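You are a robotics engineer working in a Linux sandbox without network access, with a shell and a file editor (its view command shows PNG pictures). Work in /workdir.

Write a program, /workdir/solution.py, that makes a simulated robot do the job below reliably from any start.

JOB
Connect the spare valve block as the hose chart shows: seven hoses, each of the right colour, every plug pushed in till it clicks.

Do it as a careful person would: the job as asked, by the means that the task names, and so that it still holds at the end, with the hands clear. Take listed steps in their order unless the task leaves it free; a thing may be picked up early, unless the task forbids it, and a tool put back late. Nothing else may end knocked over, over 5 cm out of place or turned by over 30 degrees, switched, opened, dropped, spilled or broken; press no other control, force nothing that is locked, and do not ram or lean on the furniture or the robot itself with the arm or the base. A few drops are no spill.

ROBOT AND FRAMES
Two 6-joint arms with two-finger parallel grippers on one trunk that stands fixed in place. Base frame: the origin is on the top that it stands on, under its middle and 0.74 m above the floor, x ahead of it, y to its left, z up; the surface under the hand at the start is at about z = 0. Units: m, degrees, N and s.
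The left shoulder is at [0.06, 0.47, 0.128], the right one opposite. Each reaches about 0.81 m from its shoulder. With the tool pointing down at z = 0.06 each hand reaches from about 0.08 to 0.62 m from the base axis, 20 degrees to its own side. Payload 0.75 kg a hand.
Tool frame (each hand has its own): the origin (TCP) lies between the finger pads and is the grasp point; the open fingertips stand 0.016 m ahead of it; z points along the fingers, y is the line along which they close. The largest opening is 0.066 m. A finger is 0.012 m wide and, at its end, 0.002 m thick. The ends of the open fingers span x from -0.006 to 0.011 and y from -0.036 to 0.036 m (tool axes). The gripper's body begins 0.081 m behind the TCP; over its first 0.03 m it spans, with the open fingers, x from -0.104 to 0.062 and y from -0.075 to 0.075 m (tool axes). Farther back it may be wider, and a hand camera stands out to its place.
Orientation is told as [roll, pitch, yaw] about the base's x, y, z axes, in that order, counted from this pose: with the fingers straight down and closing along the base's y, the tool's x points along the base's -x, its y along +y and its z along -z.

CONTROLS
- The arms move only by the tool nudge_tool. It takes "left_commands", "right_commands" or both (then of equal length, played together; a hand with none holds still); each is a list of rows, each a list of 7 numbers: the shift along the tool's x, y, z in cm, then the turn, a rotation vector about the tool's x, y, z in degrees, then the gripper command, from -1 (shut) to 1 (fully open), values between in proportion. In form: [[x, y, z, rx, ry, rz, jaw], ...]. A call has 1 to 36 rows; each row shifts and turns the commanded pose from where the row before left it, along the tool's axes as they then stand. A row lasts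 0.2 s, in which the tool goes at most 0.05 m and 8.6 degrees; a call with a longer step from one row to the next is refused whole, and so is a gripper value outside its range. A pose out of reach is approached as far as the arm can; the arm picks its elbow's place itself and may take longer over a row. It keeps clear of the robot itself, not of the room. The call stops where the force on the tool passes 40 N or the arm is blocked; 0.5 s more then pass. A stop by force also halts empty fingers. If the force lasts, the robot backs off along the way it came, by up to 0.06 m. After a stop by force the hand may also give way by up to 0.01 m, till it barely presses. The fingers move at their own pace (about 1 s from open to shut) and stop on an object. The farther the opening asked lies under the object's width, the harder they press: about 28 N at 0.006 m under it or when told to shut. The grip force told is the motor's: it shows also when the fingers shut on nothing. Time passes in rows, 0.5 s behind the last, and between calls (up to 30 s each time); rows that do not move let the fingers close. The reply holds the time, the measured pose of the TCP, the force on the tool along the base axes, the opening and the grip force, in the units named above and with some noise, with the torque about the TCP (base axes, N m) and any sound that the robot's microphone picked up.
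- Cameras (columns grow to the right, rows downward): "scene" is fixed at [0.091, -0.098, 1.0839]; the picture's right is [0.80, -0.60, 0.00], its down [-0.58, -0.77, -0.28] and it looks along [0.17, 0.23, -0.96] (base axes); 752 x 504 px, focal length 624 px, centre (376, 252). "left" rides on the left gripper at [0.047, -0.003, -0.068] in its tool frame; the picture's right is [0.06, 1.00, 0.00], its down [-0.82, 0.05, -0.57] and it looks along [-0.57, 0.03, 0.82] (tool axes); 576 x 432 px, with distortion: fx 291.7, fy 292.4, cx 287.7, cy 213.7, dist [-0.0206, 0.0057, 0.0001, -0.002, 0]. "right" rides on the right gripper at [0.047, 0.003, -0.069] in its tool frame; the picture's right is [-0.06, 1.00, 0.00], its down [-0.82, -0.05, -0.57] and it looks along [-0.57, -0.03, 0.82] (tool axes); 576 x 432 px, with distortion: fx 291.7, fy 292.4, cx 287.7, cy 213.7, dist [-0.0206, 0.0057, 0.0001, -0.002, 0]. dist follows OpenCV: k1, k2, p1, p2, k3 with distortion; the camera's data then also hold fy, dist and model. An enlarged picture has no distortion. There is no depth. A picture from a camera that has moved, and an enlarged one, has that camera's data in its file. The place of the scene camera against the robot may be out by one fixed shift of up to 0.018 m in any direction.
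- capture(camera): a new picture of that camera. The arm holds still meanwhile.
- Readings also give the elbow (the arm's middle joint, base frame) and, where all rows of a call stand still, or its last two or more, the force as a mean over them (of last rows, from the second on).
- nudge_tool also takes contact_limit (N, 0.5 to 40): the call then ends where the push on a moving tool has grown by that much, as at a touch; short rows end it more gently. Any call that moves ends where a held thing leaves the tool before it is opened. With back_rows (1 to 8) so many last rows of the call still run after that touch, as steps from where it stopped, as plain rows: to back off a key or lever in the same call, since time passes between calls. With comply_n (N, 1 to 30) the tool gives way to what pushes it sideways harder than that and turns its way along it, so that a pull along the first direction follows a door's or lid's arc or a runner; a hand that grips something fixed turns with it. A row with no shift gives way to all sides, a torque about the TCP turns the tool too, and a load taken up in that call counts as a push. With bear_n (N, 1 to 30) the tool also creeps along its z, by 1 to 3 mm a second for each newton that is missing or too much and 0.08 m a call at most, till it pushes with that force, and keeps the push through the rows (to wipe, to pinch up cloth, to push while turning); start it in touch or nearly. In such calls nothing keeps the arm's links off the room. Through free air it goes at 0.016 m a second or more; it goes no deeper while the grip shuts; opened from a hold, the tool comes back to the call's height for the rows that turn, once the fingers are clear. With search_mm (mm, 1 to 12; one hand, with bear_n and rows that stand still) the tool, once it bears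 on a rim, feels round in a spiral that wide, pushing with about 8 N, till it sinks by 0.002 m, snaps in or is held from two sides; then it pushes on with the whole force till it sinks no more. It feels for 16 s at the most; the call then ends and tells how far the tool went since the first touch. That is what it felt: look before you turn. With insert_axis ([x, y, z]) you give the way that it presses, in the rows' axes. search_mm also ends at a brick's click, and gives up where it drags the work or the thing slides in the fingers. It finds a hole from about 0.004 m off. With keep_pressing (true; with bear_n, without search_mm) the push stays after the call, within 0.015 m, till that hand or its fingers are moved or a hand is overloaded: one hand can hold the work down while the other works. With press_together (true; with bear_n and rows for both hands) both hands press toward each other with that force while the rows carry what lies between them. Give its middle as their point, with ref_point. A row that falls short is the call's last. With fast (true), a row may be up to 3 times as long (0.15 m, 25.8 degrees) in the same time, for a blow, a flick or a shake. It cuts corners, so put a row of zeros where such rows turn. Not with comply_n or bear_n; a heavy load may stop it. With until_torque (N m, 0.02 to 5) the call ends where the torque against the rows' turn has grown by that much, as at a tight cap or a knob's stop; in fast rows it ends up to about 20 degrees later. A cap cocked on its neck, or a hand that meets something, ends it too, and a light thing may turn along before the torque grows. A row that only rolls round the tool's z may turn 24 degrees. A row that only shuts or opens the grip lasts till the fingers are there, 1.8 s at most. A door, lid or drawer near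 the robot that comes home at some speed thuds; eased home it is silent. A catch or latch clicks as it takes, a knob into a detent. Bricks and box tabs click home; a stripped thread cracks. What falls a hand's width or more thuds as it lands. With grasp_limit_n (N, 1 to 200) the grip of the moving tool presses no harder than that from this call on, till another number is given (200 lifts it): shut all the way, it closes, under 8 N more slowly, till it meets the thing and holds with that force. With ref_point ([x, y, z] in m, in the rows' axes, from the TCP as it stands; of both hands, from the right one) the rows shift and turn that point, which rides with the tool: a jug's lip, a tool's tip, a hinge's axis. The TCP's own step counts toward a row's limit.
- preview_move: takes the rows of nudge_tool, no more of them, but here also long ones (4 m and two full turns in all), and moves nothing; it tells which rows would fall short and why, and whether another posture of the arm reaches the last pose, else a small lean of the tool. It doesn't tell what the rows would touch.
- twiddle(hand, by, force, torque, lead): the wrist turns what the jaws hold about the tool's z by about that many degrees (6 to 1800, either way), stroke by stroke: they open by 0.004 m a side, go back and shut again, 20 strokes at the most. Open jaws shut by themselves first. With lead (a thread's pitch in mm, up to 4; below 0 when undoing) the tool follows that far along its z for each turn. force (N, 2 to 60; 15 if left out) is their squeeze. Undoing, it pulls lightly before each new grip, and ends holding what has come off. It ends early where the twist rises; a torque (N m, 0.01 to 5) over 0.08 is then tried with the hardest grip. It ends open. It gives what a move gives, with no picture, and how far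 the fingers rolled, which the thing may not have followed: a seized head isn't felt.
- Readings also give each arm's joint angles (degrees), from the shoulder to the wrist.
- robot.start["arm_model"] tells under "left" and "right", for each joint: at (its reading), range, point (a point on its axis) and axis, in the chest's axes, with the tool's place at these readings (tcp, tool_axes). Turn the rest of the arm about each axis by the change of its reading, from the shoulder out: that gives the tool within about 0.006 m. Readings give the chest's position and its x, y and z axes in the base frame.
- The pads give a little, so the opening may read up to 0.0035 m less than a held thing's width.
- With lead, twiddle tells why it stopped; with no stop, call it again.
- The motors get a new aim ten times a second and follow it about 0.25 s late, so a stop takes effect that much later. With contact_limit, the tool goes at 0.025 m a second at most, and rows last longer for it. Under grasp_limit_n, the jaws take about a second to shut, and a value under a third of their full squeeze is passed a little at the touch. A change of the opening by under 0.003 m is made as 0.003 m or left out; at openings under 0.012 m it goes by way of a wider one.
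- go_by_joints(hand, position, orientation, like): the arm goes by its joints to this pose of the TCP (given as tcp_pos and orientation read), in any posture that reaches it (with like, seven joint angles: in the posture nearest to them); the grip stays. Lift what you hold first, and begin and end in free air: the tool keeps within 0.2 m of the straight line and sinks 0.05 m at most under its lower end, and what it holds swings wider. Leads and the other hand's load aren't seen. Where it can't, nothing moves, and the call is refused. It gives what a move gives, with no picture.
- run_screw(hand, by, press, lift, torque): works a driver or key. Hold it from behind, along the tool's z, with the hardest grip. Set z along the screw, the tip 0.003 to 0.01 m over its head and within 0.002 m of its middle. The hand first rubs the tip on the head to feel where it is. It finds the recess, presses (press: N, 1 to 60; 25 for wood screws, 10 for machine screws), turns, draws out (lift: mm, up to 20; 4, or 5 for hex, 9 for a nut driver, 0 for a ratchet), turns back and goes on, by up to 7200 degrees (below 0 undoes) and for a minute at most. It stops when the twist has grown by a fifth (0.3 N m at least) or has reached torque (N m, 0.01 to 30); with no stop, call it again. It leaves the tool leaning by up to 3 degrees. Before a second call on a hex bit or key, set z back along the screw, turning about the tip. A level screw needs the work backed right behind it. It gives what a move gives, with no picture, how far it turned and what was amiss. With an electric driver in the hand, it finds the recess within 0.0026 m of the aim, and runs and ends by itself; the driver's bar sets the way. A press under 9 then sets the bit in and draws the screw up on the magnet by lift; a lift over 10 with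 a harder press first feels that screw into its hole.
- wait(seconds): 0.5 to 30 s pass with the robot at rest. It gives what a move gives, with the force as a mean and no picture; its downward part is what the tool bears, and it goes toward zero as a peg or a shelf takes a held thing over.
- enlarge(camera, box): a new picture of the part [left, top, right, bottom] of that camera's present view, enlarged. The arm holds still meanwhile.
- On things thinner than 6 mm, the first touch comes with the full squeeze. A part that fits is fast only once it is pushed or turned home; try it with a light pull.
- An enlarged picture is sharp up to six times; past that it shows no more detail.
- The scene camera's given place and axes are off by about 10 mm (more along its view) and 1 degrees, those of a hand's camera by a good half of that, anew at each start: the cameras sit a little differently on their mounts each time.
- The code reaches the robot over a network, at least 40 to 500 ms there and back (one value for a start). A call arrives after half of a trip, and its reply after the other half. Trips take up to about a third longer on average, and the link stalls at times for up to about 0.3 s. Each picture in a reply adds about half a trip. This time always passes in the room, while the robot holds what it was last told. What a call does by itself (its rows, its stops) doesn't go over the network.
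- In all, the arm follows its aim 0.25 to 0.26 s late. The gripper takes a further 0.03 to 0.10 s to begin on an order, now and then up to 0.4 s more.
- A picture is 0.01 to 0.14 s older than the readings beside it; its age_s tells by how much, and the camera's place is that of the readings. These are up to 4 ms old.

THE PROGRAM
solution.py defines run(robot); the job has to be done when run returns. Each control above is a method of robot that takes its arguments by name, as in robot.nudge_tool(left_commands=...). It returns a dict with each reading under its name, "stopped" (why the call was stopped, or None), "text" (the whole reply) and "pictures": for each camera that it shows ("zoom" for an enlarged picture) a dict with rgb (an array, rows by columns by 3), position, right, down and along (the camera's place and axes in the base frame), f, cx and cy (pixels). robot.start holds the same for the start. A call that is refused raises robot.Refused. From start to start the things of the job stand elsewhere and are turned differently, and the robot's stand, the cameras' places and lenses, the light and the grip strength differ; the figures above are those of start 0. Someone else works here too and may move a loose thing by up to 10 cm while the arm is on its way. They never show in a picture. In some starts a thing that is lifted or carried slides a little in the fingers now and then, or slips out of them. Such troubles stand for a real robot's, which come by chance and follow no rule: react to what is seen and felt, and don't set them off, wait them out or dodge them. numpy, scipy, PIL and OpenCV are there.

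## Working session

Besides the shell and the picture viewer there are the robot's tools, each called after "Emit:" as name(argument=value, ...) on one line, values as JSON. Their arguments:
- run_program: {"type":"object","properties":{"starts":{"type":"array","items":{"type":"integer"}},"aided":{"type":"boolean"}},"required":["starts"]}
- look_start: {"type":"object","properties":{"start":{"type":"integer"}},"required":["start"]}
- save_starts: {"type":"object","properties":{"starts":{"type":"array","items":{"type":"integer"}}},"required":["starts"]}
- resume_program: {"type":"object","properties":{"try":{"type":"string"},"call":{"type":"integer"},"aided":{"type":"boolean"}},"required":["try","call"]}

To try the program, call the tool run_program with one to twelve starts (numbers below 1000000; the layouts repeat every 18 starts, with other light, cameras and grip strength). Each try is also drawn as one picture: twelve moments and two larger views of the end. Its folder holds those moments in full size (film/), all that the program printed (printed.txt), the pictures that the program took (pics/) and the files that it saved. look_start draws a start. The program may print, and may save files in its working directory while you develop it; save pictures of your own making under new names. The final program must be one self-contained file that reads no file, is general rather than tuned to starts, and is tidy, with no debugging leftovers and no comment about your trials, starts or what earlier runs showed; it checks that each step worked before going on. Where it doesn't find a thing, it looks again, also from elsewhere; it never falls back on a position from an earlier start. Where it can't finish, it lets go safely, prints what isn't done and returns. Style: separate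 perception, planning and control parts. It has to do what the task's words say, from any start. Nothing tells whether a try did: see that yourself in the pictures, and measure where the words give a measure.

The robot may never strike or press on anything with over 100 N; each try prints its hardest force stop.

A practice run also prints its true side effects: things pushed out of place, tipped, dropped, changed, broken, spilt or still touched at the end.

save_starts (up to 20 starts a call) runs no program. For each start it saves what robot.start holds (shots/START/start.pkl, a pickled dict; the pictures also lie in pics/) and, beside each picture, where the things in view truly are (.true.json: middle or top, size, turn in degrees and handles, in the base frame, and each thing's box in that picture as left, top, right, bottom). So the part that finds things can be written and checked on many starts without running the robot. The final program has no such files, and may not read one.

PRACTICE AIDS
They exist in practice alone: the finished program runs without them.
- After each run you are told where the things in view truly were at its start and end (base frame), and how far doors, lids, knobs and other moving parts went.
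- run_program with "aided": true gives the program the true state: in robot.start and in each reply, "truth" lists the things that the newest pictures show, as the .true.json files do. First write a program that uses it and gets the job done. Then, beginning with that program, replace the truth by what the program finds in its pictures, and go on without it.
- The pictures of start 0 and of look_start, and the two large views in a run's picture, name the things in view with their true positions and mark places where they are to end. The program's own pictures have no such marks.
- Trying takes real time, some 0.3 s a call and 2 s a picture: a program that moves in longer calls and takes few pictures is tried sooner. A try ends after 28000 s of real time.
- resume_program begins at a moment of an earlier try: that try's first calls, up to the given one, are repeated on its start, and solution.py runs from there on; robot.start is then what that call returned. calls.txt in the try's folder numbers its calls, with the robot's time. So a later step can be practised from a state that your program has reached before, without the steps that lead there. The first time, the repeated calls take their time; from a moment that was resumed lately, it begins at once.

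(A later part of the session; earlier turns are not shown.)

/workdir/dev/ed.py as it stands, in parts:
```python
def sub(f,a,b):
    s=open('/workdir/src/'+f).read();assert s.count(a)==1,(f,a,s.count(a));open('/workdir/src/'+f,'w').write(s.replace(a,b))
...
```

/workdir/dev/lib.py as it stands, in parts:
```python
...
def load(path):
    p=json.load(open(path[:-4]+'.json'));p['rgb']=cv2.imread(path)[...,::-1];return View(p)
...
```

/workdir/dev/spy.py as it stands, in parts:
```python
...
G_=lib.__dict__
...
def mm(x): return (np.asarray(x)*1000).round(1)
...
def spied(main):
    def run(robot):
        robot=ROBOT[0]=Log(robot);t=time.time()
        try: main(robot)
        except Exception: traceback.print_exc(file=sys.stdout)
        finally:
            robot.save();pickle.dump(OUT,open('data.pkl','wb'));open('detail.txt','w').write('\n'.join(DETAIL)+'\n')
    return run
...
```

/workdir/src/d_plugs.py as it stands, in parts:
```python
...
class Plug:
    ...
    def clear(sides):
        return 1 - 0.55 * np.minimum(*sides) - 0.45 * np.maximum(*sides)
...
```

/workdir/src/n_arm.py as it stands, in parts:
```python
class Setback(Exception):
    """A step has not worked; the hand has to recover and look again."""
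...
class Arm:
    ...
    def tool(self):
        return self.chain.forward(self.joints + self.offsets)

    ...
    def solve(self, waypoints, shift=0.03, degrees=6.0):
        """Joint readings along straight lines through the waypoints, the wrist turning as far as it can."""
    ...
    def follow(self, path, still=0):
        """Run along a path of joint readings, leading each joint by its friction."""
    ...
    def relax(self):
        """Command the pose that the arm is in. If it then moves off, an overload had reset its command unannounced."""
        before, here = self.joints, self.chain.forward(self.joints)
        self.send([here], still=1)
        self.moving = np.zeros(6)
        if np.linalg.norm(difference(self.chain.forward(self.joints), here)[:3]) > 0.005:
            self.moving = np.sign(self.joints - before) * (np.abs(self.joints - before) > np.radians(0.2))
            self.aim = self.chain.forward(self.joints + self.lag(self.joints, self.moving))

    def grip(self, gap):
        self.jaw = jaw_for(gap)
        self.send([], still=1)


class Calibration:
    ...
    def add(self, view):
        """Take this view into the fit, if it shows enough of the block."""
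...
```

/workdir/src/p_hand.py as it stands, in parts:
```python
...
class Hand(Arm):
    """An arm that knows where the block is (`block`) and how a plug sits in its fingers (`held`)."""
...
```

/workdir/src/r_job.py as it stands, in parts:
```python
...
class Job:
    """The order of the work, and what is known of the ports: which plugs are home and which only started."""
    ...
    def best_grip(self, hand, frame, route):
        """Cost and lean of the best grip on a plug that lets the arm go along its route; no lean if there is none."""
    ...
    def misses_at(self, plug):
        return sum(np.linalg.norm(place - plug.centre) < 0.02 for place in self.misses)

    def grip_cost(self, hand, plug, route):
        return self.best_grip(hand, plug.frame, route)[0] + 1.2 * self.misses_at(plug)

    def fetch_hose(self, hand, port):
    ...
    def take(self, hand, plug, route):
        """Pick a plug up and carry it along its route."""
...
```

```bash
cd /workdir/dev; python - <<'E'
from ed import *
sub('n_arm.py','here)[:3]) > 0.005:','here)[:3]) > 0.008:')
sub('r_job.py','''    def grip_cost(self, hand, plug, route):
        return self.best_grip(hand, plug.frame, route)[0] + 1.2 * self.misses_at(plug)
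''','''    def grip_cost(self, hand, target, route):
        """How hard a plug or a place on a hose is to take. A plug may turn out to have room when seen closely."""
        cost, lean = self.best_grip(hand, target.frame, route)
        return np.inf if lean is None and isinstance(target, Drag) else cost + 1.2 * self.misses_at(target)
''')
E
cat > dropper.py <<'E'
import sys;sys.path.insert(0,'/workdir/dev')
from spy import *
RNG=[None];PLAN={};TRIED=set()
_connect=Job.connect;_carry=Hand.carry
def connect(job,lower,port):
    if RNG[0] is None: RNG[0]=np.random.default_rng(int(abs(job.robot.start['left_tcp_pos'][0]*1e4+job.robot.start['right_tcp_pos'][1]*1e6))+SEED)
    PLAN.clear()
    if port not in TRIED:
        TRIED.add(port)
        if RNG[0].random()<(P_LOWER if port==lower else P_UPPER): PLAN.update(n=int(RNG[0].random()<0.3),at=RNG[0].random(),port=port)
    return _connect(job,lower,port)
def carry(h,*tools,still=0,shift=0.03):
    if PLAN:
        if PLAN['n']==0:
            path=h.solve(tools,shift,7.5);k=max(1,int(round(len(path)*(0.15+0.85*PLAN['at']))))
            h.follow(path[:k]);h.grip(0.03);h.grip(0.0)
            G_['print']('   (test drop)',PLAN['port'],mm(h.tool[:3,3]).round(),'gap',h.gap);PLAN.clear()
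            raise Setback('dropped')
        PLAN['n']-=1
    return _carry(h,*tools,still=still,shift=shift)
Job.connect=connect;Hand.carry=carry
SEED,P_LOWER,P_UPPER=0,0.3,0.6
run=spied(G_['run'])
E
cd ..; python -c "
import sys;sys.path.insert(0,'dev')
import dropper;print('ok')"; cp dev/dropper.py solution.py
```

```text
ok
```

Emit:
run_program(starts=[54,55,56,57,58,59,60,61,62,63,64,53])

```text
start 54: the program ran to its end; ended at 1501 s after 1124 calls; force stops 12, the hardest at 40 N; side effects: none; picture: runs/047_start54/film.png
truly, at the start (base frame, m): blue air hose middle [0.329, 0.375, 0.004]; hose plug middle [0.192, 0.409, 0.007], turned -104.0 degrees; hose plug middle [0.466, 0.341, 0.007], turned -104.0 degrees; blue air hose middle [0.306, 0.305, 0.004]; hose plug middle [0.167, 0.329, 0.007], turned -100.0 degrees; hose plug middle [0.445, 0.282, 0.007], turned -100.0 degrees; blue air hose middle [0.351, 0.256, 0.004]; hose plug middle [0.21, 0.269, 0.007], turned -95.0 degrees; hose plug middle [0.491, 0.244, 0.007], turned -95.0 degrees; blue air hose middle [0.341, 0.187, 0.004]; hose plug middle [0.201, 0.173, 0.007], turned -84.0 degrees; hose plug middle [0.482, 0.201, 0.007], turned -84.0 degrees; black air hose middle [0.479, -0.163, 0.004]; hose plug middle [0.341, -0.134, 0.007], turned -103.0 degrees; hose plug middle [0.618, -0.182, 0.007], turned -95.0 degrees; black air hose middle [0.431, -0.104, 0.004]
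truly, at the end (base frame, m): blue air hose middle [0.356, 0.091, 0.067]; hose plug middle [0.454, 0.069, 0.1], turned 91.0 degrees; hose plug middle [0.399, 0.137, 0.034], turned -90.0 degrees; blue air hose middle [0.354, 0.117, 0.072]; hose plug middle [0.454, 0.137, 0.1], turned 91.0 degrees; hose plug middle [0.399, 0.103, 0.034], turned -91.0 degrees; blue air hose middle [0.354, 0.042, 0.073]; hose plug middle [0.399, 0.069, 0.034], turned 89.0 degrees; hose plug middle [0.453, 0.035, 0.1], turned -88.0 degrees; blue air hose middle [0.355, 0.07, 0.07]; hose plug middle [0.399, 0.036, 0.034], turned 88.0 degrees; hose plug middle [0.454, 0.103, 0.1], turned -90.0 degrees; black air hose middle [0.355, -0.002, 0.071]; hose plug middle [0.398, -0.033, 0.034], turned 91.0 degrees; hose plug middle [0.454, 0.002, 0.1], turned -92.0 degrees; black air hose middle [0.355, -0.031, 0.072]
   (test drop) 2 [241. 134. 272.] gap 0.0
port 2: dropped
   (test drop) 1 [220. 344. 270.] gap 0.0
port 1: dropped
lifting the hand: the left arm cannot reach [0.221 0.345 0.34 ]
port 1: the fingers did not get down to their place
   (test drop) E [258. -68. 132.] gap 0.0
port E: dropped
   (test drop) F [333. -38. 143.] gap 0.0127
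port F: dropped
   (test drop) D [240.  89. 133.] gap 0.0
port D: dropped
   (test drop) C [243. 165. 135.] gap 0.0
port C: dropped
port B: stopped in row 5 (left hand): the held thing left the tool; the commanded pose is now the measured one
port B: stopped in row 4 (left hand): the held thing left the tool; the commanded pose is now the measured one
   (test drop) A [323. 134. 142.] gap 0.0
port A: dropped
Done: 1-C blue, 2-A blue, 3-D blue, 4-B blue, 5-G black, 6-E black, 7-F red.

start 55: the program ran to its end; ended at 1433 s after 1079 calls; force stops 14, the hardest at 40 N; side effects: none; picture: runs/047_start55/film.png
truly, at the start (base frame, m): blue air hose middle [0.358, 0.296, 0.008]; hose plug middle [0.248, 0.383, 0.007], turned -127.0 degrees; hose plug middle [0.46, 0.199, 0.007], turned -140.0 degrees; blue air hose middle [0.438, 0.303, 0.004]; hose plug middle [0.297, 0.306, 0.007], turned -90.0 degrees; hose plug middle [0.579, 0.297, 0.007], turned -93.0 degrees; blue air hose middle [0.37, 0.237, 0.004]; hose plug middle [0.23, 0.255, 0.007], turned -97.0 degrees; hose plug middle [0.51, 0.219, 0.007], turned -97.0 degrees; blue air hose middle [0.373, 0.151, 0.004]; hose plug middle [0.232, 0.146, 0.007], turned -88.0 degrees; hose plug middle [0.514, 0.156, 0.007], turned -88.0 degrees; black air hose middle [0.378, -0.197, 0.004]; hose plug middle [0.24, -0.219, 0.007], turned -77.0 degrees; hose plug middle [0.519, -0.195, 0.007], turned -94.0 degrees; black air hose middle [0.292, -0.179, 0.006]
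truly, at the end (base frame, m): blue air hose middle [0.354, 0.066, 0.071]; hose plug middle [0.398, 0.053, 0.034], turned 86.0 degrees; hose plug middle [0.454, 0.087, 0.1], turned -90.0 degrees; blue air hose middle [0.356, 0.042, 0.065]; hose plug middle [0.399, 0.087, 0.034], turned 90.0 degrees; hose plug middle [0.454, 0.019, 0.1], turned -90.0 degrees; blue air hose middle [0.355, -0.009, 0.073]; hose plug middle [0.399, 0.019, 0.034], turned 89.0 degrees; hose plug middle [0.454, -0.015, 0.1], turned -90.0 degrees; blue air hose middle [0.355, 0.018, 0.07]; hose plug middle [0.399, -0.015, 0.034], turned 89.0 degrees; hose plug middle [0.453, 0.053, 0.1], turned -89.0 degrees; black air hose middle [0.357, -0.051, 0.07]; hose plug middle [0.399, -0.083, 0.034], turned 90.0 degrees; hose plug middle [0.454, -0.049, 0.1], turned -92.0 degrees; black air hose middle [0.356, -0.08, 0.072]
   (test drop) 3 [242. 211. 266.] gap 0.0
port 3: dropped
   (test drop) 1 [223. 207. 269.] gap 0.0
port 1: dropped
   (test drop) 7 [ 326. -137.  106.] gap 0.0
port 7: dropped
   (test drop) E [309. -49. 144.] gap 0.0128
port E: dropped
   (test drop) F [377. -91. 127.] gap 0.0124
port F: dropped
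   (test drop) B [238.  12. 128.] gap 0.0
port B: dropped
   (test drop) A [201.  94.  92.] gap 0.0
port A: dropped
Done: 1-C blue, 2-A blue, 3-D blue, 4-B blue, 5-G black, 6-E black, 7-F red.

start 56: the program ran to its end; ended at 1572 s after 1160 calls; force stops 11, the hardest at 40 N; side effects: none; picture: runs/047_start56/film.png
truly, at the start (base frame, m): blue air hose middle [0.363, 0.319, 0.004]; hose plug middle [0.223, 0.303, 0.007], turned -84.0 degrees; hose plug middle [0.504, 0.335, 0.007], turned -84.0 degrees; blue air hose middle [0.328, 0.25, 0.004]; hose plug middle [0.188, 0.233, 0.007], turned -83.0 degrees; hose plug middle [0.468, 0.266, 0.007], turned -83.0 degrees; blue air hose middle [0.324, 0.203, 0.004]; hose plug middle [0.184, 0.191, 0.007], turned -85.0 degrees; hose plug middle [0.464, 0.217, 0.007], turned -83.0 degrees; blue air hose middle [0.401, 0.191, 0.004]; hose plug middle [0.263, 0.159, 0.007], turned -77.0 degrees; hose plug middle [0.538, 0.223, 0.007], turned -76.0 degrees; black air hose middle [0.401, -0.188, 0.004]; hose plug middle [0.26, -0.19, 0.007], turned -89.0 degrees; hose plug middle [0.542, -0.188, 0.007], turned -89.0 degrees; black air hose middle [0.369, -0.232, 0.007]
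truly, at the end (base frame, m): blue air hose middle [0.356, 0.042, 0.067]; hose plug middle [0.399, 0.087, 0.034], turned 90.0 degrees; hose plug middle [0.454, 0.019, 0.1], turned -90.0 degrees; blue air hose middle [0.355, 0.068, 0.073]; hose plug middle [0.399, 0.053, 0.034], turned 89.0 degrees; hose plug middle [0.454, 0.087, 0.1], turned -89.0 degrees; blue air hose middle [0.338, -0.012, 0.077]; hose plug middle [0.399, 0.019, 0.034], turned 89.0 degrees; hose plug middle [0.417, -0.04, 0.082], turned -42.0 degrees; blue air hose middle [0.354, 0.023, 0.07]; hose plug middle [0.398, -0.015, 0.034], turned 88.0 degrees; hose plug middle [0.453, 0.053, 0.1], turned -88.0 degrees; black air hose middle [0.355, -0.055, 0.072]; hose plug middle [0.399, -0.083, 0.034], turned 91.0 degrees; hose plug middle [0.454, -0.049, 0.1], turned -91.0 degrees; black air hose middle [0.355, -0.085, 0.07]
   (test drop) F [328. -78. 143.] gap 0.0127
port F: dropped
   (test drop) D [388.  -6. 111.] gap 0.0
port D: dropped
port D: no plug was found that the hand can take
port D: no plug was found that the hand can take
port D: no plug was found that the hand can take
port D: no plug was found that the hand can take
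   (test drop) C [334.  25. 139.] gap 0.0
port C: dropped
   (test drop) B [240.  18. 128.] gap 0.0
port B: dropped
   (test drop) A [306.  85. 148.] gap 0.0
port A: dropped
port D: no plug was found that the hand can take
port D: no plug was found that the hand can take
port D: no plug was found that the hand can take
port D: no plug was found that the hand can take
port D: no plug was found that the hand can take
port D: no plug was found that the hand can take
port D: no plug was found that the hand can take
port D: no plug was found that the hand can take
port D: no plug was found that the hand can take
port D: no plug was found that the hand can take
port D: no plug was found that the hand can take
port D: no plug was found that the hand can take
port D: no plug was found that the hand can take
port D: no plug was found that the hand can take
port D: no plug was found that the hand can take
Not done: no plug is home in port D.

start 57: the program ran to its end; ended at 1789 s after 1141 calls; force stops 13, the hardest at 40 N; side effects: none; picture: runs/047_start57/film.png
truly, at the start (base frame, m): blue air hose middle [0.432, 0.31, 0.004]; hose plug middle [0.292, 0.294, 0.007], turned -84.0 degrees; hose plug middle [0.572, 0.325, 0.007], turned -84.0 degrees; blue air hose middle [0.321, 0.257, 0.007]; hose plug middle [0.188, 0.302, 0.007], turned -106.0 degrees; hose plug middle [0.45, 0.2, 0.008], turned -118.0 degrees; blue air hose middle [0.449, 0.248, 0.004]; hose plug middle [0.31, 0.224, 0.007], turned -79.0 degrees; hose plug middle [0.589, 0.266, 0.007], turned -84.0 degrees; blue air hose middle [0.395, 0.155, 0.004]; hose plug middle [0.254, 0.149, 0.007], turned -87.0 degrees; hose plug middle [0.536, 0.162, 0.007], turned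 -87.0 degrees; black air hose middle [0.371, -0.182, 0.004]; hose plug middle [0.23, -0.187, 0.007], turned -88.0 degrees; hose plug middle [0.512, -0.179, 0.007], turned -88.0 degrees; black air hose middle [0.407, -0.234, 0.004]
truly, at the end (base frame, m): blue air hose middle [0.356, 0.041, 0.067]; hose plug middle [0.399, 0.087, 0.034], turned 90.0 degrees; hose plug middle [0.454, 0.019, 0.1], turned -89.0 degrees; blue air hose middle [0.355, 0.072, 0.074]; hose plug middle [0.399, 0.053, 0.034], turned -90.0 degrees; hose plug middle [0.454, 0.087, 0.1], turned 102.0 degrees; blue air hose middle [0.355, -0.009, 0.073]; hose plug middle [0.399, 0.019, 0.034], turned 89.0 degrees; hose plug middle [0.454, -0.015, 0.1], turned -89.0 degrees; blue air hose middle [0.356, 0.021, 0.07]; hose plug middle [0.399, -0.015, 0.034], turned 89.0 degrees; hose plug middle [0.454, 0.053, 0.1], turned -90.0 degrees; black air hose middle [0.355, -0.087, 0.069]; hose plug middle [0.399, -0.049, 0.034], turned 91.0 degrees; hose plug middle [0.454, -0.117, 0.1], turned -90.0 degrees; black air hose middle [0.356, -0.05, 0.069]
   (test drop) F [387. -89. 118.] gap 0.0
port F: dropped
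port F: no plug was found that the hand can take
port F: no plug was found that the hand can take
port F: no plug was found that the hand can take
port F: no plug was found that the hand can take
   (test drop) G [191. -69.  84.] gap 0.0
port G: dropped
   (test drop) D [274. -22. 143.] gap 0.0128
port D: dropped
   (test drop) B [233.  15. 137.] gap 0.0
port B: dropped
port F: no plug was found that the hand can take
port F: no plug was found that the hand can take
port F: no plug was found that the hand can take
port F: no plug was found that the hand can take
port F: no plug was found that the hand can take
port F: no plug was found that the hand can take
port F: no plug was found that the hand can take
port F: no plug was found that the hand can take
port F: no plug was found that the hand can take
port F: no plug was found that the hand can take
port F: no plug was found that the hand can take
port F: no plug was found that the hand can take
port F: no plug was found that the hand can take
port F: no plug was found that the hand can take
port F: no plug was found that the hand can take
Not done: no plug is home in port F.

start 58: the program ran to its end; ended at 1519 s after 1092 calls; force stops 13, the hardest at 40 N; side effects: none; picture: runs/047_start58/film.png
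truly, at the start (base frame, m): blue air hose middle [0.355, 0.279, 0.004]; hose plug middle [0.214, 0.282, 0.007], turned -92.0 degrees; hose plug middle [0.496, 0.275, 0.007], turned -93.0 degrees; blue air hose middle [0.397, 0.224, 0.006]; hose plug middle [0.337, 0.096, 0.007], turned -25.0 degrees; hose plug middle [0.447, 0.356, 0.007], turned -17.0 degrees; blue air hose middle [0.422, 0.101, 0.004]; hose plug middle [0.288, 0.058, 0.007], turned -75.0 degrees; hose plug middle [0.552, 0.156, 0.007], turned -64.0 degrees; blue air hose middle [0.429, 0.153, 0.009]; hose plug middle [0.325, 0.248, 0.007], turned 47.0 degrees; hose plug middle [0.533, 0.058, 0.007], turned 48.0 degrees; black air hose middle [0.337, -0.215, 0.005]; hose plug middle [0.197, -0.236, 0.007], turned -82.0 degrees; hose plug middle [0.476, -0.196, 0.014], turned -83.0 degrees; black air hose middle [0.401, -0.267, 0.004]
truly, at the end (base frame, m): blue air hose middle [0.356, -0.008, 0.067]; hose plug middle [0.399, 0.037, 0.034], turned 90.0 degrees; hose plug middle [0.454, -0.031, 0.1], turned -89.0 degrees; blue air hose middle [0.355, -0.062, 0.069]; hose plug middle [0.454, -0.065, 0.1], turned 90.0 degrees; hose plug middle [0.399, -0.031, 0.034], turned -92.0 degrees; blue air hose middle [0.356, -0.035, 0.07]; hose plug middle [0.399, -0.064, 0.034], turned 88.0 degrees; hose plug middle [0.454, 0.003, 0.1], turned -89.0 degrees; blue air hose middle [0.354, 0.019, 0.073]; hose plug middle [0.399, 0.004, 0.034], turned -94.0 degrees; hose plug middle [0.454, 0.037, 0.1], turned 89.0 degrees; black air hose middle [0.356, -0.104, 0.073]; hose plug middle [0.454, -0.099, 0.1], turned 89.0 degrees; hose plug middle [0.399, -0.133, 0.034], turned -90.0 degrees; black air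 hose middle [0.355, -0.134, 0.07]
   (test drop) 4 [284.  23. 272.] gap 0.0
port 4: dropped
   (test drop) 5 [ 205. -139.  272.] gap 0.0
port 5: dropped
   (test drop) E [304. -93. 145.] gap 0.0127
port E: dropped
   (test drop) D [203.  25.  90.] gap 0.0
port D: dropped
   (test drop) C [231.  97. 122.] gap 0.0
port C: dropped
   (test drop) B [204. -10.  89.] gap 0.0
port B: dropped
   (test drop) A [367.  49. 134.] gap 0.0
port A: dropped
Done: 1-C blue, 2-A blue, 3-D blue, 4-B blue, 5-G black, 6-E black, 7-F red.

start 59: the program ran to its end; ended at 2389 s after 1225 calls; force stops 9, the hardest at 40 N; side effects: none; picture: runs/047_start59/film.png
truly, at the start (base frame, m): blue air hose middle [0.281, 0.275, 0.004]; hose plug middle [0.414, 0.32, 0.007], turned -72.0 degrees; blue air hose middle [0.419, 0.23, 0.004]; hose plug middle [0.278, 0.23, 0.007], turned -90.0 degrees; hose plug middle [0.56, 0.228, 0.007], turned -91.0 degrees; blue air hose middle [0.283, 0.152, 0.007]; hose plug middle [0.407, 0.219, 0.007], turned -65.0 degrees; blue air hose middle [0.354, 0.174, 0.004]; hose plug middle [0.216, 0.201, 0.007], turned -105.0 degrees; hose plug middle [0.495, 0.165, 0.007], turned -89.0 degrees; black air hose middle [0.418, -0.23, 0.004]; hose plug middle [0.277, -0.218, 0.007], turned -94.0 degrees; hose plug middle [0.557, -0.25, 0.007], turned -99.0 degrees; black air hose middle [0.254, -0.243, 0.01]; hose plug middle [0.356, -0.339, 0.026], turned -134.0 degrees; red air hose middle [0.35, -0.282, 0.004]
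truly, at the end (base frame, m): blue air hose middle [0.306, 0.042, 0.067]; hose plug middle [0.349, 0.087, 0.034], turned 90.0 degrees; hose plug middle [0.404, 0.019, 0.1], turned -89.0 degrees; blue air hose middle [0.305, 0.063, 0.072]; hose plug middle [0.349, 0.053, 0.034], turned 89.0 degrees; hose plug middle [0.404, 0.087, 0.1], turned -89.0 degrees; blue air hose middle [0.21, -0.01, 0.017]; hose plug middle [0.349, -0.015, 0.034], turned 90.0 degrees; hose plug middle [0.07, -0.003, 0.008], turned 92.0 degrees; blue air hose middle [0.305, -0.01, 0.066]; hose plug middle [0.349, 0.019, 0.034], turned 89.0 degrees; hose plug middle [0.403, -0.015, 0.1], turned -89.0 degrees; black air hose middle [0.305, -0.056, 0.068]; hose plug middle [0.404, -0.049, 0.1], turned 90.0 degrees; hose plug middle [0.349, -0.083, 0.034], turned -90.0 degrees; black air hose middle [0.307, -0.094, 0.065]
   (test drop) 5 [189. -68. 271.] gap 0.0
port 5: dropped
   (test drop) 6 [271. -83.  70.] gap 0.0
port 6: dropped
   (test drop) F [302. -82. 130.] gap 0.0
port F: dropped
   (test drop) G [ 277. -113.  139.] gap 0.0
port G: dropped
   (test drop) D [145.  68.  89.] gap 0.0
port D: dropped
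   (test drop) C [196. 106. 139.] gap 0.0104
port C: dropped
   (test drop) B [159.  22. 109.] gap 0.0
port B: dropped
port B: no plug was found that the hand can take
port B: no plug was found that the hand can take
port B: no plug was found that the hand can take
port B: no plug was found that the hand can take
port B: no plug was found that the hand can take
port B: no plug was found that the hand can take
port B: no plug was found that the hand can take
port B: no plug was found that the hand can take
port B: no plug was found that the hand can take
port B: no plug was found that the hand can take
port B: no plug was found that the hand can take
port B: no plug was found that the hand can take
port B: no plug was found that the hand can take
port B: no plug was found that the hand can take
port B: no plug was found that the hand can take
port B: no plug was found that the hand can take
port B: no plug was found that the hand can take
port B: no plug was found that the hand can take
port B: no plug was found that the hand can take
Not done: no plug is home in port B.

start 60: the program ran to its end; ended at 2250 s after 1632 calls; force stops 7, the hardest at 40 N; side effects: none; picture: runs/047_start60/film.png
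truly, at the start (base frame, m): blue air hose middle [0.322, 0.28, 0.004]; hose plug middle [0.186, 0.242, 0.007], turned -74.0 degrees; hose plug middle [0.458, 0.318, 0.007], turned -74.0 degrees; blue air hose middle [0.295, 0.184, 0.004]; hose plug middle [0.154, 0.181, 0.007], turned -89.0 degrees; hose plug middle [0.436, 0.188, 0.007], turned -88.0 degrees; blue air hose middle [0.354, 0.169, 0.004]; hose plug middle [0.214, 0.157, 0.007], turned -82.0 degrees; hose plug middle [0.495, 0.172, 0.007], turned -90.0 degrees; blue air hose middle [0.31, 0.105, 0.004]; hose plug middle [0.17, 0.093, 0.007], turned -85.0 degrees; hose plug middle [0.451, 0.116, 0.007], turned -85.0 degrees; black air hose middle [0.379, -0.212, 0.007]; hose plug middle [0.243, -0.248, 0.007], turned -75.0 degrees; hose plug middle [0.516, -0.177, 0.008], turned -76.0 degrees; black air hose middle [0.432, -0.299, 0.004]
truly, at the end (base frame, m): blue air hose middle [0.21, 0.028, 0.033]; hose plug middle [0.349, 0.037, 0.034], turned 90.0 degrees; hose plug middle [0.074, 0.031, 0.009], turned 115.0 degrees; blue air hose middle [0.304, 0.026, 0.066]; hose plug middle [0.349, 0.004, 0.034], turned 88.0 degrees; hose plug middle [0.404, 0.037, 0.1], turned -90.0 degrees; blue air hose middle [0.278, -0.06, 0.072]; hose plug middle [0.35, -0.09, 0.075], turned 146.0 degrees; hose plug middle [0.349, -0.031, 0.034], turned -90.0 degrees; blue air hose middle [0.305, -0.026, 0.067]; hose plug middle [0.349, -0.064, 0.034], turned 88.0 degrees; hose plug middle [0.404, 0.003, 0.1], turned -90.0 degrees; black air hose middle [0.306, -0.145, 0.066]; hose plug middle [0.403, -0.167, 0.101], turned 91.0 degrees; hose plug middle [0.349, -0.099, 0.034], turned -89.0 degrees; black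 air hose middle [0.304, -0.106, 0.069]
3.] gap 0.0
port 5: dropped
port F: stopped in row 7 (right hand): the held thing left the tool; the commanded pose is now the measured one
   (test drop) G [ 303. -171.  135.] gap 0.0
port G: dropped
   (test drop) D [352. -60. 106.] gap 0.0
port D: dropped
port D: no plug was found that the hand can take
port D: no plug was found that the hand can take
port D: no plug was found that the hand can take
port D: no plug was found that the hand can take
   (test drop) C [173. 100. 101.] gap 0.0
port C: dropped
port C: the fingers did not get down to their place
port C: the fingers did not get down to their place
port C: the fingers did not get down to their place
port C: the fingers did not get down to their place
port B: the fingers did not get down to their place
port B: the fingers did not get down to their place
port B: the fingers did not get down to their place
port B: the fingers did not get down to their place
port B: the fingers did not get down to their place
   (test drop) A [260.  33. 150.] gap 0.0
port A: dropped
port D: no plug was found that the hand can take
port D: no plug was found that the hand can take
port D: no plug was found that the hand can take
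port D: no plug was found that the hand can take
port D: no plug was found that the hand can take
port C: the hand has no room to take hold
port C: the hand has no room to take hold
port C: the hand has no room to take hold
port C: the hand has no room to take hold
port C: the hand has no room to take hold
port D: no plug was found that the hand can take
port D: no plug was found that the hand can take
port D: no plug was found that the hand can take
port D: no plug was found that the hand can take
port D: no plug was found that the hand can take
port C: no plug was found that the hand can take
port C: no plug was found that the hand can take
port C: no plug was found that the hand can take
port C: no plug was found that the hand can take
port C: no plug was found that the hand can take
port D: no plug was found that the hand can take
port D: no plug was found that the hand can take
port D: no plug was found that the hand can take
port D: no plug was found that the hand can take
port D: no plug was found that the hand can take
port C: no plug was found that the hand can take
port C: no plug was found that the hand can take
port C: no plug was found that the hand can take
port C: the hand has no room to take hold
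port C: the hand has no room to take hold
Not done: no plug is home in port C, D.

start 61: the program ran to its end; ended at 1896 s after 1348 calls; force stops 14, the hardest at 40 N; side effects: none; picture: runs/047_start61/film.png
truly, at the start (base frame, m): blue air hose middle [0.36, 0.415, 0.004]; hose plug middle [0.22, 0.4, 0.007], turned -84.0 degrees; hose plug middle [0.5, 0.43, 0.007], turned -84.0 degrees; blue air hose middle [0.52, 0.395, 0.004]; hose plug middle [0.383, 0.361, 0.007], turned -76.0 degrees; hose plug middle [0.657, 0.429, 0.007], turned -76.0 degrees; blue air hose middle [0.397, 0.324, 0.004]; hose plug middle [0.258, 0.343, 0.007], turned -98.0 degrees; hose plug middle [0.537, 0.306, 0.007], turned -98.0 degrees; blue air hose middle [0.352, 0.236, 0.004]; hose plug middle [0.214, 0.21, 0.007], turned -79.0 degrees; hose plug middle [0.491, 0.262, 0.007], turned -79.0 degrees; black air hose middle [0.339, -0.083, 0.004]; hose plug middle [0.199, -0.069, 0.007], turned -96.0 degrees; hose plug middle [0.479, -0.099, 0.007], turned -96.0 degrees; black air hose middle [0.406, -0.122, 0.004]
truly, at the end (base frame, m): blue air hose middle [0.355, 0.164, 0.072]; hose plug middle [0.399, 0.153, 0.034], turned 89.0 degrees; hose plug middle [0.454, 0.187, 0.1], turned -89.0 degrees; blue air hose middle [0.33, 0.11, 0.046]; hose plug middle [0.399, 0.187, 0.034], turned 90.0 degrees; hose plug middle [0.355, -0.009, 0.022], turned -113.0 degrees; blue air hose middle [0.355, 0.087, 0.068]; hose plug middle [0.398, 0.119, 0.034], turned 90.0 degrees; hose plug middle [0.454, 0.085, 0.1], turned -88.0 degrees; blue air hose middle [0.356, 0.118, 0.068]; hose plug middle [0.399, 0.085, 0.034], turned 89.0 degrees;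 hose plug middle [0.454, 0.153, 0.1], turned -90.0 degrees; black air hose middle [0.355, 0.018, 0.071]; hose plug middle [0.399, 0.051, 0.034], turned 92.0 degrees; hose plug middle [0.454, -0.017, 0.1], turned -92.0 degrees; black air hose middle [0.355, 0.047, 0.074]
port 1: stopped in row 6 (left hand): the held thing left the tool; the commanded pose is now the measured one
   (test drop) E [262.  -8. 137.] gap 0.0099
port E: dropped
port G: stopped in row 5 (right hand): the held thing left the tool; the commanded pose is now the measured one
   (test drop) D [231. 133. 127.] gap 0.0
port D: dropped
   (test drop) C [382. 114. 115.] gap 0.0
port C: dropped
port C: the hand has no room to take hold
port C: the hand has no room to take hold
port C: the hand has no room to take hold
port C: the hand has no room to take hold
   (test drop) B [350. 149. 134.] gap 0.0
port B: dropped
port C: the plug is no longer where it was seen
port C: the plug is no longer where it was seen
port C: the plug is no longer where it was seen
port C: the plug is no longer where it was seen
port C: the left arm cannot reach [ 0.35  -0.008  0.072]
port C: the hand has no room to take hold
port C: the hand has no room to take hold
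port C: the hand has no room to take hold
port C: the hand has no room to take hold
port C: the hand has no room to take hold
port C: the hand has no room to take hold
port C: the hand has no room to take hold
port C: the hand has no room to take hold
port C: the hand has no room to take hold
port C: the hand has no room to take hold
Not done: no plug is home in port C.

start 62: the program did not end by itself; ended at 1293 s after 970 calls; force stops 12, the hardest at 40 N; side effects: air plugb is still touched; picture: runs/047_start62/film.png
truly, at the start (base frame, m): blue air hose middle [0.453, 0.32, 0.004]; hose plug middle [0.313, 0.309, 0.007], turned -85.0 degrees; hose plug middle [0.594, 0.331, 0.007], turned -85.0 degrees; blue air hose middle [0.444, 0.271, 0.004]; hose plug middle [0.305, 0.25, 0.007], turned -81.0 degrees; hose plug middle [0.584, 0.293, 0.007], turned -81.0 degrees; blue air hose middle [0.409, 0.199, 0.004]; hose plug middle [0.268, 0.193, 0.007], turned -88.0 degrees; hose plug middle [0.55, 0.204, 0.007], turned -88.0 degrees; blue air hose middle [0.393, 0.145, 0.004]; hose plug middle [0.252, 0.146, 0.007], turned -90.0 degrees; hose plug middle [0.534, 0.144, 0.007], turned -91.0 degrees; black air hose middle [0.462, -0.162, 0.042]; hose plug middle [0.341, -0.104, 0.025], turned 92.0 degrees; hose plug middle [0.587, -0.215, 0.009], turned 44.0 degrees; black air hose middle [0.37, -0.197, 0.006]
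truly, at the end (base frame, m): blue air hose middle [0.356, 0.042, 0.063]; hose plug middle [0.399, 0.087, 0.034], turned 90.0 degrees; hose plug middle [0.454, 0.019, 0.1], turned -89.0 degrees; blue air hose middle [0.261, 0.071, 0.017]; hose plug middle [0.399, 0.053, 0.034], turned 90.0 degrees; hose plug middle [0.127, 0.11, 0.007], turned 71.0 degrees; blue air hose middle [0.355, -0.01, 0.068]; hose plug middle [0.399, 0.019, 0.034], turned 89.0 degrees; hose plug middle [0.454, -0.015, 0.1], turned -90.0 degrees; blue air hose middle [0.337, 0.021, 0.068]; hose plug middle [0.399, -0.015, 0.034], turned 90.0 degrees; hose plug middle [0.422, 0.055, 0.103], turned -90.0 degrees; black air hose middle [0.356, -0.052, 0.076]; hose plug middle [0.399, -0.083, 0.034], turned -89.0 degrees; hose plug middle [0.454, -0.049, 0.1], turned 89.0 degrees; black air hose middle [0.359, -0.087, 0.067]
   (test drop) 5 [332. -49. 110.] gap 0.0
port 5: dropped
port 6: the plug is no longer where it was seen
port 6: the plug is no longer where it was seen
port 6: the plug is no longer where it was seen
   (test drop) F [ 195. -148.   83.] gap 0.0
port F: dropped
   (test drop) G [274. -88. 140.] gap 0.0
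port G: dropped
   (test drop) D [260.  11. 139.] gap 0.0128
port D: dropped
   (test drop) C [275.  38. 149.] gap 0.0
port C: dropped

start 63: the program ran to its end; ended at 1628 s after 1268 calls; force stops 12, the hardest at 40 N; side effects: none; picture: runs/047_start63/film.png
truly, at the start (base frame, m): blue air hose middle [0.507, 0.316, 0.004]; hose plug middle [0.371, 0.356, 0.007], turned -107.0 degrees; hose plug middle [0.642, 0.276, 0.007], turned -107.0 degrees; blue air hose middle [0.409, 0.248, 0.004]; hose plug middle [0.268, 0.243, 0.007], turned -88.0 degrees; hose plug middle [0.55, 0.253, 0.007], turned -88.0 degrees; blue air hose middle [0.503, 0.174, 0.004]; hose plug middle [0.364, 0.156, 0.007], turned -85.0 degrees; hose plug middle [0.641, 0.204, 0.007], turned -75.0 degrees; blue air hose middle [0.404, 0.13, 0.004]; hose plug middle [0.265, 0.109, 0.007], turned -84.0 degrees; hose plug middle [0.542, 0.159, 0.007], turned -76.0 degrees; black air hose middle [0.382, -0.16, 0.004]; hose plug middle [0.243, -0.14, 0.007], turned -98.0 degrees; hose plug middle [0.522, -0.18, 0.007], turned -98.0 degrees; black air hose middle [0.405, -0.221, 0.004]
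truly, at the end (base frame, m): blue air hose middle [0.355, 0.066, 0.071]; hose plug middle [0.399, 0.053, 0.034], turned 89.0 degrees; hose plug middle [0.454, 0.087, 0.1], turned -89.0 degrees; blue air hose middle [0.354, -0.007, 0.073]; hose plug middle [0.399, 0.02, 0.034], turned 88.0 degrees; hose plug middle [0.454, -0.015, 0.1], turned -89.0 degrees; blue air hose middle [0.356, 0.041, 0.068]; hose plug middle [0.399, 0.087, 0.034], turned -89.0 degrees; hose plug middle [0.454, 0.019, 0.1], turned 91.0 degrees; blue air hose middle [0.355, 0.022, 0.07]; hose plug middle [0.399, -0.014, 0.034], turned 89.0 degrees; hose plug middle [0.454, 0.053, 0.1], turned -89.0 degrees; black air hose middle [0.355, -0.089, 0.072]; hose plug middle [0.399, -0.049, 0.034], turned 91.0 degrees; hose plug middle [0.454, -0.117, 0.1], turned -91.0 degrees; black air hose middle [0.355, -0.053, 0.074]
   (test drop) 2 [333.  64.  82.] gap 0.0
port 2: dropped
   (test drop) 1 [221.  96. 272.] gap 0.0
port 1: dropped
   (test drop) 5 [ 230. -111.  267.] gap 0.0
port 5: dropped
   (test drop) E [362. -46. 118.] gap 0.0
port E: dropped
   (test drop) F [363. -80. 122.] gap 0.0
port F: dropped
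port F: the plug is no longer where it was seen
port F: the plug is no longer where it was seen
port F: the plug is no longer where it was seen
port F: the plug is no longer where it was seen
   (test drop) D [196.  52.  92.] gap 0.0
port D: dropped
   (test drop) B [344.  54. 137.] gap 0.0
port B: dropped
port F: no plug was found that the hand can take
port F: no plug was found that the hand can take
port F: no plug was found that the hand can take
port F: no plug was found that the hand can take
port F: no plug was found that the hand can take
port F: no plug was found that the hand can take
port F: no plug was found that the hand can take
port F: no plug was found that the hand can take
port F: no plug was found that the hand can take
port F: no plug was found that the hand can take
port F: no plug was found that the hand can take
port F: no plug was found that the hand can take
port F: no plug was found that the hand can take
port F: no plug was found that the hand can take
port F: no plug was found that the hand can take
Not done: no plug is home in port F.

start 64: the program ran to its end; ended at 1336 s after 1022 calls; force stops 16, the hardest at 40 N; side effects: none; picture: runs/047_start64/film.png
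truly, at the start (base frame, m): blue air hose middle [0.376, 0.277, 0.004]; hose plug middle [0.239, 0.242, 0.007], turned -76.0 degrees; hose plug middle [0.513, 0.311, 0.007], turned -76.0 degrees; blue air hose middle [0.29, 0.171, 0.004]; hose plug middle [0.155, 0.129, 0.007], turned -72.0 degrees; hose plug middle [0.424, 0.214, 0.007], turned -72.0 degrees; blue air hose middle [0.518, 0.166, 0.004]; hose plug middle [0.38, 0.133, 0.007], turned -77.0 degrees; hose plug middle [0.655, 0.199, 0.007], turned -77.0 degrees; blue air hose middle [0.392, 0.098, 0.004]; hose plug middle [0.252, 0.083, 0.007], turned -84.0 degrees; hose plug middle [0.532, 0.114, 0.007], turned -84.0 degrees; black air hose middle [0.376, -0.201, 0.004]; hose plug middle [0.241, -0.16, 0.007], turned -107.0 degrees; hose plug middle [0.511, -0.243, 0.007], turned -107.0 degrees; black air hose middle [0.312, -0.231, 0.004]
truly, at the end (base frame, m): blue air hose middle [0.356, -0.01, 0.066]; hose plug middle [0.454, -0.031, 0.1], turned 92.0 degrees; hose plug middle [0.399, 0.037, 0.034], turned -90.0 degrees; blue air hose middle [0.355, -0.061, 0.071]; hose plug middle [0.399, -0.031, 0.034], turned 89.0 degrees; hose plug middle [0.454, -0.065, 0.1], turned -89.0 degrees; blue air hose middle [0.355, 0.015, 0.073]; hose plug middle [0.399, 0.003, 0.034], turned 90.0 degrees; hose plug middle [0.454, 0.037, 0.1], turned -89.0 degrees; blue air hose middle [0.356, -0.029, 0.07]; hose plug middle [0.399, -0.065, 0.034], turned 89.0 degrees; hose plug middle [0.454, 0.003, 0.1], turned -90.0 degrees; black air hose middle [0.355, -0.136, 0.068]; hose plug middle [0.399, -0.099, 0.034], turned 92.0 degrees; hose plug middle [0.454, -0.167, 0.1], turned -80.0 degrees; black air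 hose middle [0.354, -0.107, 0.078]
   (test drop) 1 [264. 126. 272.] gap 0.0
port 1: dropped
   (test drop) 6 [ 235. -137.  269.] gap 0.0
port 6: dropped
   (test drop) F [ 329. -130.  138.] gap 0.0125
port F: dropped
   (test drop) D [287. -48. 143.] gap 0.0128
port D: dropped
   (test drop) B [397.   7. 113.] gap 0.0
port B: dropped
Done: 1-C blue, 2-A blue, 3-D blue, 4-B blue, 5-G black, 6-E black, 7-F red.

start 53: the program ran to its end; ended at 1936 s after 1325 calls; force stops 13, the hardest at 40 N; side effects: none; picture: runs/047_start53/film.png
truly, at the start (base frame, m): blue air hose middle [0.499, 0.307, 0.004]; hose plug middle [0.358, 0.299, 0.007], turned -86.0 degrees; hose plug middle [0.64, 0.316, 0.007], turned -87.0 degrees; blue air hose middle [0.408, 0.267, 0.004]; hose plug middle [0.267, 0.264, 0.007], turned -89.0 degrees; hose plug middle [0.549, 0.271, 0.007], turned -89.0 degrees; blue air hose middle [0.478, 0.216, 0.004]; hose plug middle [0.34, 0.187, 0.007], turned -78.0 degrees; hose plug middle [0.616, 0.244, 0.007], turned -78.0 degrees; blue air hose middle [0.396, 0.132, 0.004]; hose plug middle [0.256, 0.115, 0.007], turned -83.0 degrees; hose plug middle [0.536, 0.149, 0.007], turned -83.0 degrees; black air hose middle [0.349, -0.197, 0.004]; hose plug middle [0.209, -0.209, 0.007], turned -85.0 degrees; hose plug middle [0.49, -0.185, 0.007], turned -85.0 degrees; black air hose middle [0.488, -0.241, 0.004]
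truly, at the end (base frame, m): blue air hose middle [0.354, 0.029, 0.068]; hose plug middle [0.399, 0.053, 0.034], turned 89.0 degrees; hose plug middle [0.454, 0.019, 0.1], turned -89.0 degrees; blue air hose middle [0.333, 0.017, 0.049]; hose plug middle [0.399, 0.087, 0.034], turned 90.0 degrees; hose plug middle [0.366, -0.087, 0.016], turned -112.0 degrees; blue air hose middle [0.355, 0.018, 0.072]; hose plug middle [0.399, -0.015, 0.034], turned 90.0 degrees; hose plug middle [0.454, 0.053, 0.1], turned -90.0 degrees; blue air hose middle [0.356, -0.007, 0.074]; hose plug middle [0.454, -0.015, 0.1], turned 91.0 degrees; hose plug middle [0.399, 0.019, 0.034], turned -91.0 degrees; black air hose middle [0.355, -0.089, 0.067]; hose plug middle [0.399, -0.049, 0.034], turned 92.0 degrees; hose plug middle [0.454, -0.117, 0.1], turned -91.0 degrees; black air hose middle [0.355, -0.055, 0.071]
   (test drop) 4 [320.   3.  97.] gap 0.0
port 4: dropped
   (test drop) 3 [239. 271. 268.] gap 0.0
port 3: dropped
port 3: stopped in row 10 (left hand): the force on the tool passed its limit at 40 N (the readings are from after the stop); the commanded pose is now the measured one
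   (test drop) 1 [314. 240. 272.] gap 0.0
port 1: dropped
   (test drop) E [327. -50. 138.] gap 0.0128
port E: dropped
   (test drop) F [ 203. -162.   99.] gap 0.0
port F: dropped
   (test drop) G [ 333. -122.  139.] gap 0.0
port G: dropped
   (test drop) D [260.  28. 137.] gap 0.0132
port D: dropped
   (test drop) C [358.  29. 133.] gap 0.0
port C: dropped
   (test drop) B [325. 124. 142.] gap 0.0
port B: dropped
port A: no plug was found that the hand can take
port A: no plug was found that the hand can take
port A: no plug was found that the hand can take
port A: no plug was found that the hand can take
port A: no plug was found that the hand can take
port A: no plug was found that the hand can take
port A: no plug was found that the hand can take
port A: no plug was found that the hand can take
port A: no plug was found that the hand can take
port A: no plug was found that the hand can take
port A: no plug was found that the hand can take
port A: no plug was found that the hand can take
port A: no plug was found that the hand can take
port A: no plug was found that the hand can take
port A: no plug was found that the hand can take
port A: no plug was found that the hand can take
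port A: no plug was found that the hand can take
port A: no plug was found that the hand can take
port A: no plug was found that the hand can take
port A: no plug was found that the hand can take
Not done: no plug is home in port A.
```

```bash
cd /workdir; ls -la runs/047_start62 | grep -v ck_; tail -3 runs/047_start62/calls.txt; free -m; df -h /workdir | tail -1; du -sh runs; ls -la runs/047_start60/data.pkl; dmesg 2>/dev/null | tail -3; python - <<'E'
import pickle,glob,re,numpy as np
for f in sorted(glob.glob('/workdir/runs/0[2-4]*_start*/log.pkl')):
    try: L=pickle.load(open(f,'rb'))
    except Exception: continue
    tg={};pg={}
    for i,(n,k,o) in enumerate(L):
        if n!='nudge_tool' or len(k)!=1: continue
        s=list(k)[0].split('_')[0];g=o[s+'_finger_gap'];jaw=k[s+'_commands'][-1][6]
        if jaw==-1 and g>0.011 and s not in tg: tg[s]=(o['time_s'],o[s+'_tcp_pos'])
        if jaw>-1: tg.pop(s,None)
        if s in tg and g<0.009:
            print(f[14:25],i,s[0],'%.1f s after grip'%(o['time_s']-tg[s][0]),np.round(np.array(tg[s][1])*1000).astype(int),'->',np.round(np.array(o[s+'_tcp_pos'])*1000).astype(int),'gap %.0f'%(g*1000),(o['stopped'] or '')[11:18],'of',len(k[s+'_commands']));tg.pop(s)
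E
```

```text
total 128244
drwxr-xr-x   4 agent agent    4096 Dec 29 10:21 .
drwxr-xr-x 154 agent agent    4096 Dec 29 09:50 ..
-rw-r--r--   1 agent agent   21797 Jan  1  1970 calls.txt
drwxr-xr-x   2 agent agent    4096 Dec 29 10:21 film
-rw-r--r--   1 agent agent 1585589 Jan  1  1970 film.png
drwxr-xr-x   2 agent agent   20480 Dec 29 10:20 pics
-rw-r--r--   1 agent agent     440 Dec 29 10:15 printed.txt
-rw-r--r--   1 agent agent    1081 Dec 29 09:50 solution.py
968 1292.0 s nudge_tool
969 1293.4 s nudge_tool
970 1293.4 s enlarge
               total        used        free      shared  buff/cache   available
Mem:            3984         369        2816          13        1054        3615
Swap:              0           0           0
/dev/vda        252G   28G   54G  34% /
25G	runs
-rw-r--r-- 1 agent agent 449486396 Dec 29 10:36 runs/047_start60/data.pkl
022_start14 106 r 2.8 s after grip [ 297 -276   21] -> [ 295 -276   58] gap 0 row 4 ( of 4
028_start7/ 29 l 2.9 s after grip [225 214  17] -> [234 216 130] gap 0 row 5 ( of 36
029_start4/ 149 l 3.2 s after grip [223 271  20] -> [227 272 134] gap 0 row 5 ( of 36
029_start4/ 819 l 3.0 s after grip [145  82  23] -> [202  62 100] gap 0 row 6 ( of 30
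030_start1/ 621 r 2.6 s after grip [129 -59  21] -> [186 -57  87] gap 0 row 5 ( of 27
030_start8/ 212 l 2.9 s after grip [325 307  18] -> [331 308 131] gap 0 row 5 ( of 36
030_start8/ 738 l 3.2 s after grip [138 137  21] -> [208 125 106] gap 0 row 7 ( of 27
030_start8/ 757 l 2.7 s after grip [135 131  19] -> [189 124  83] gap 0 row 5 ( of 27
030_start9/ 438 r 3.4 s after grip [ 276 -260   19] -> [ 283 -260  130] gap 0 row 5 ( of 36
031_start1/ 382 r 3.5 s after grip [ 277 -254   20] -> [ 295 -255  197] gap 0 row 7 ( of 36
031_start1/ 724 l 2.6 s after grip [137  26  18] -> [191  18  82] gap 0 row 5 ( of 27
031_start13 435 r 2.9 s after grip [ 131 -112   24] -> [ 185 -111   90] gap 0 row 6 ( of 27
031_start8/ 387 r 2.8 s after grip [ 231 -167   20] -> [ 239 -170  139] gap 0 row 5 ( of 36
031_start9/ 88 l 3.4 s after grip [281 241  20] -> [285 242 133] gap 0 row 5 ( of 36
032_start21 235 r 2.8 s after grip [ 241 -186   21] -> [ 246 -185  134] gap 0 row 5 ( of 36
032_start21 500 l 3.0 s after grip [204 304  15] -> [215 301 144] gap 0 row 6 ( of 36
032_start25 782 l 2.8 s after grip [138 227  17] -> [192 220  83] gap 0 row 5 ( of 27
038_start30 556 r 2.9 s after grip [ 128 -150   24] -> [ 186 -141   94] gap 0 row 5 ( of 27
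038_start31 649 l 2.9 s after grip [149  75  18] -> [200  65  84] gap 0 row 5 ( of 27
038_start32 465 r 2.7 s after grip [ 132 -109   25] -> [ 192 -107   99] gap 0 row 6 ( of 27
038_start36 871 l 2.7 s after grip [136 139  17] -> [190 135  83] gap 0 row 5 ( of 27
038_start38 706 l 2.7 s after grip [137 143  25] -> [199 129 104] gap 0 row 7 ( of 27
038_start41 42 l 3.5 s after grip [174  82  18] -> [182  88 144] gap 0 row 5 ( of 36
038_start41 797 l 3.0 s after grip [94 52 19] -> [146  39  86] gap 0 row 6 ( of 28
046_start52 1126 l 4.1 s after grip [125  71  22] -> [222  69 120] gap 0 row 10  of 27
047_start54 936 l 2.5 s after grip [135  40  17] -> [190  42  81] gap 0 row 5 ( of 27
047_start54 957 l 2.6 s after grip [132  41  16] -> [183  42  80] gap 0 row 4 ( of 26
047_start60 609 r 3.5 s after grip [  86 -219   21] -> [ 159 -204  105] gap 0 row 7 ( of 27
047_start61 253 l 3.3 s after grip [393 363  18] -> [407 368 165] gap 0 row 6 ( of 36
047_start61 700 r 2.6 s after grip [140  -6  23] -> [193   3  89] gap 0 row 5 ( of 27
```

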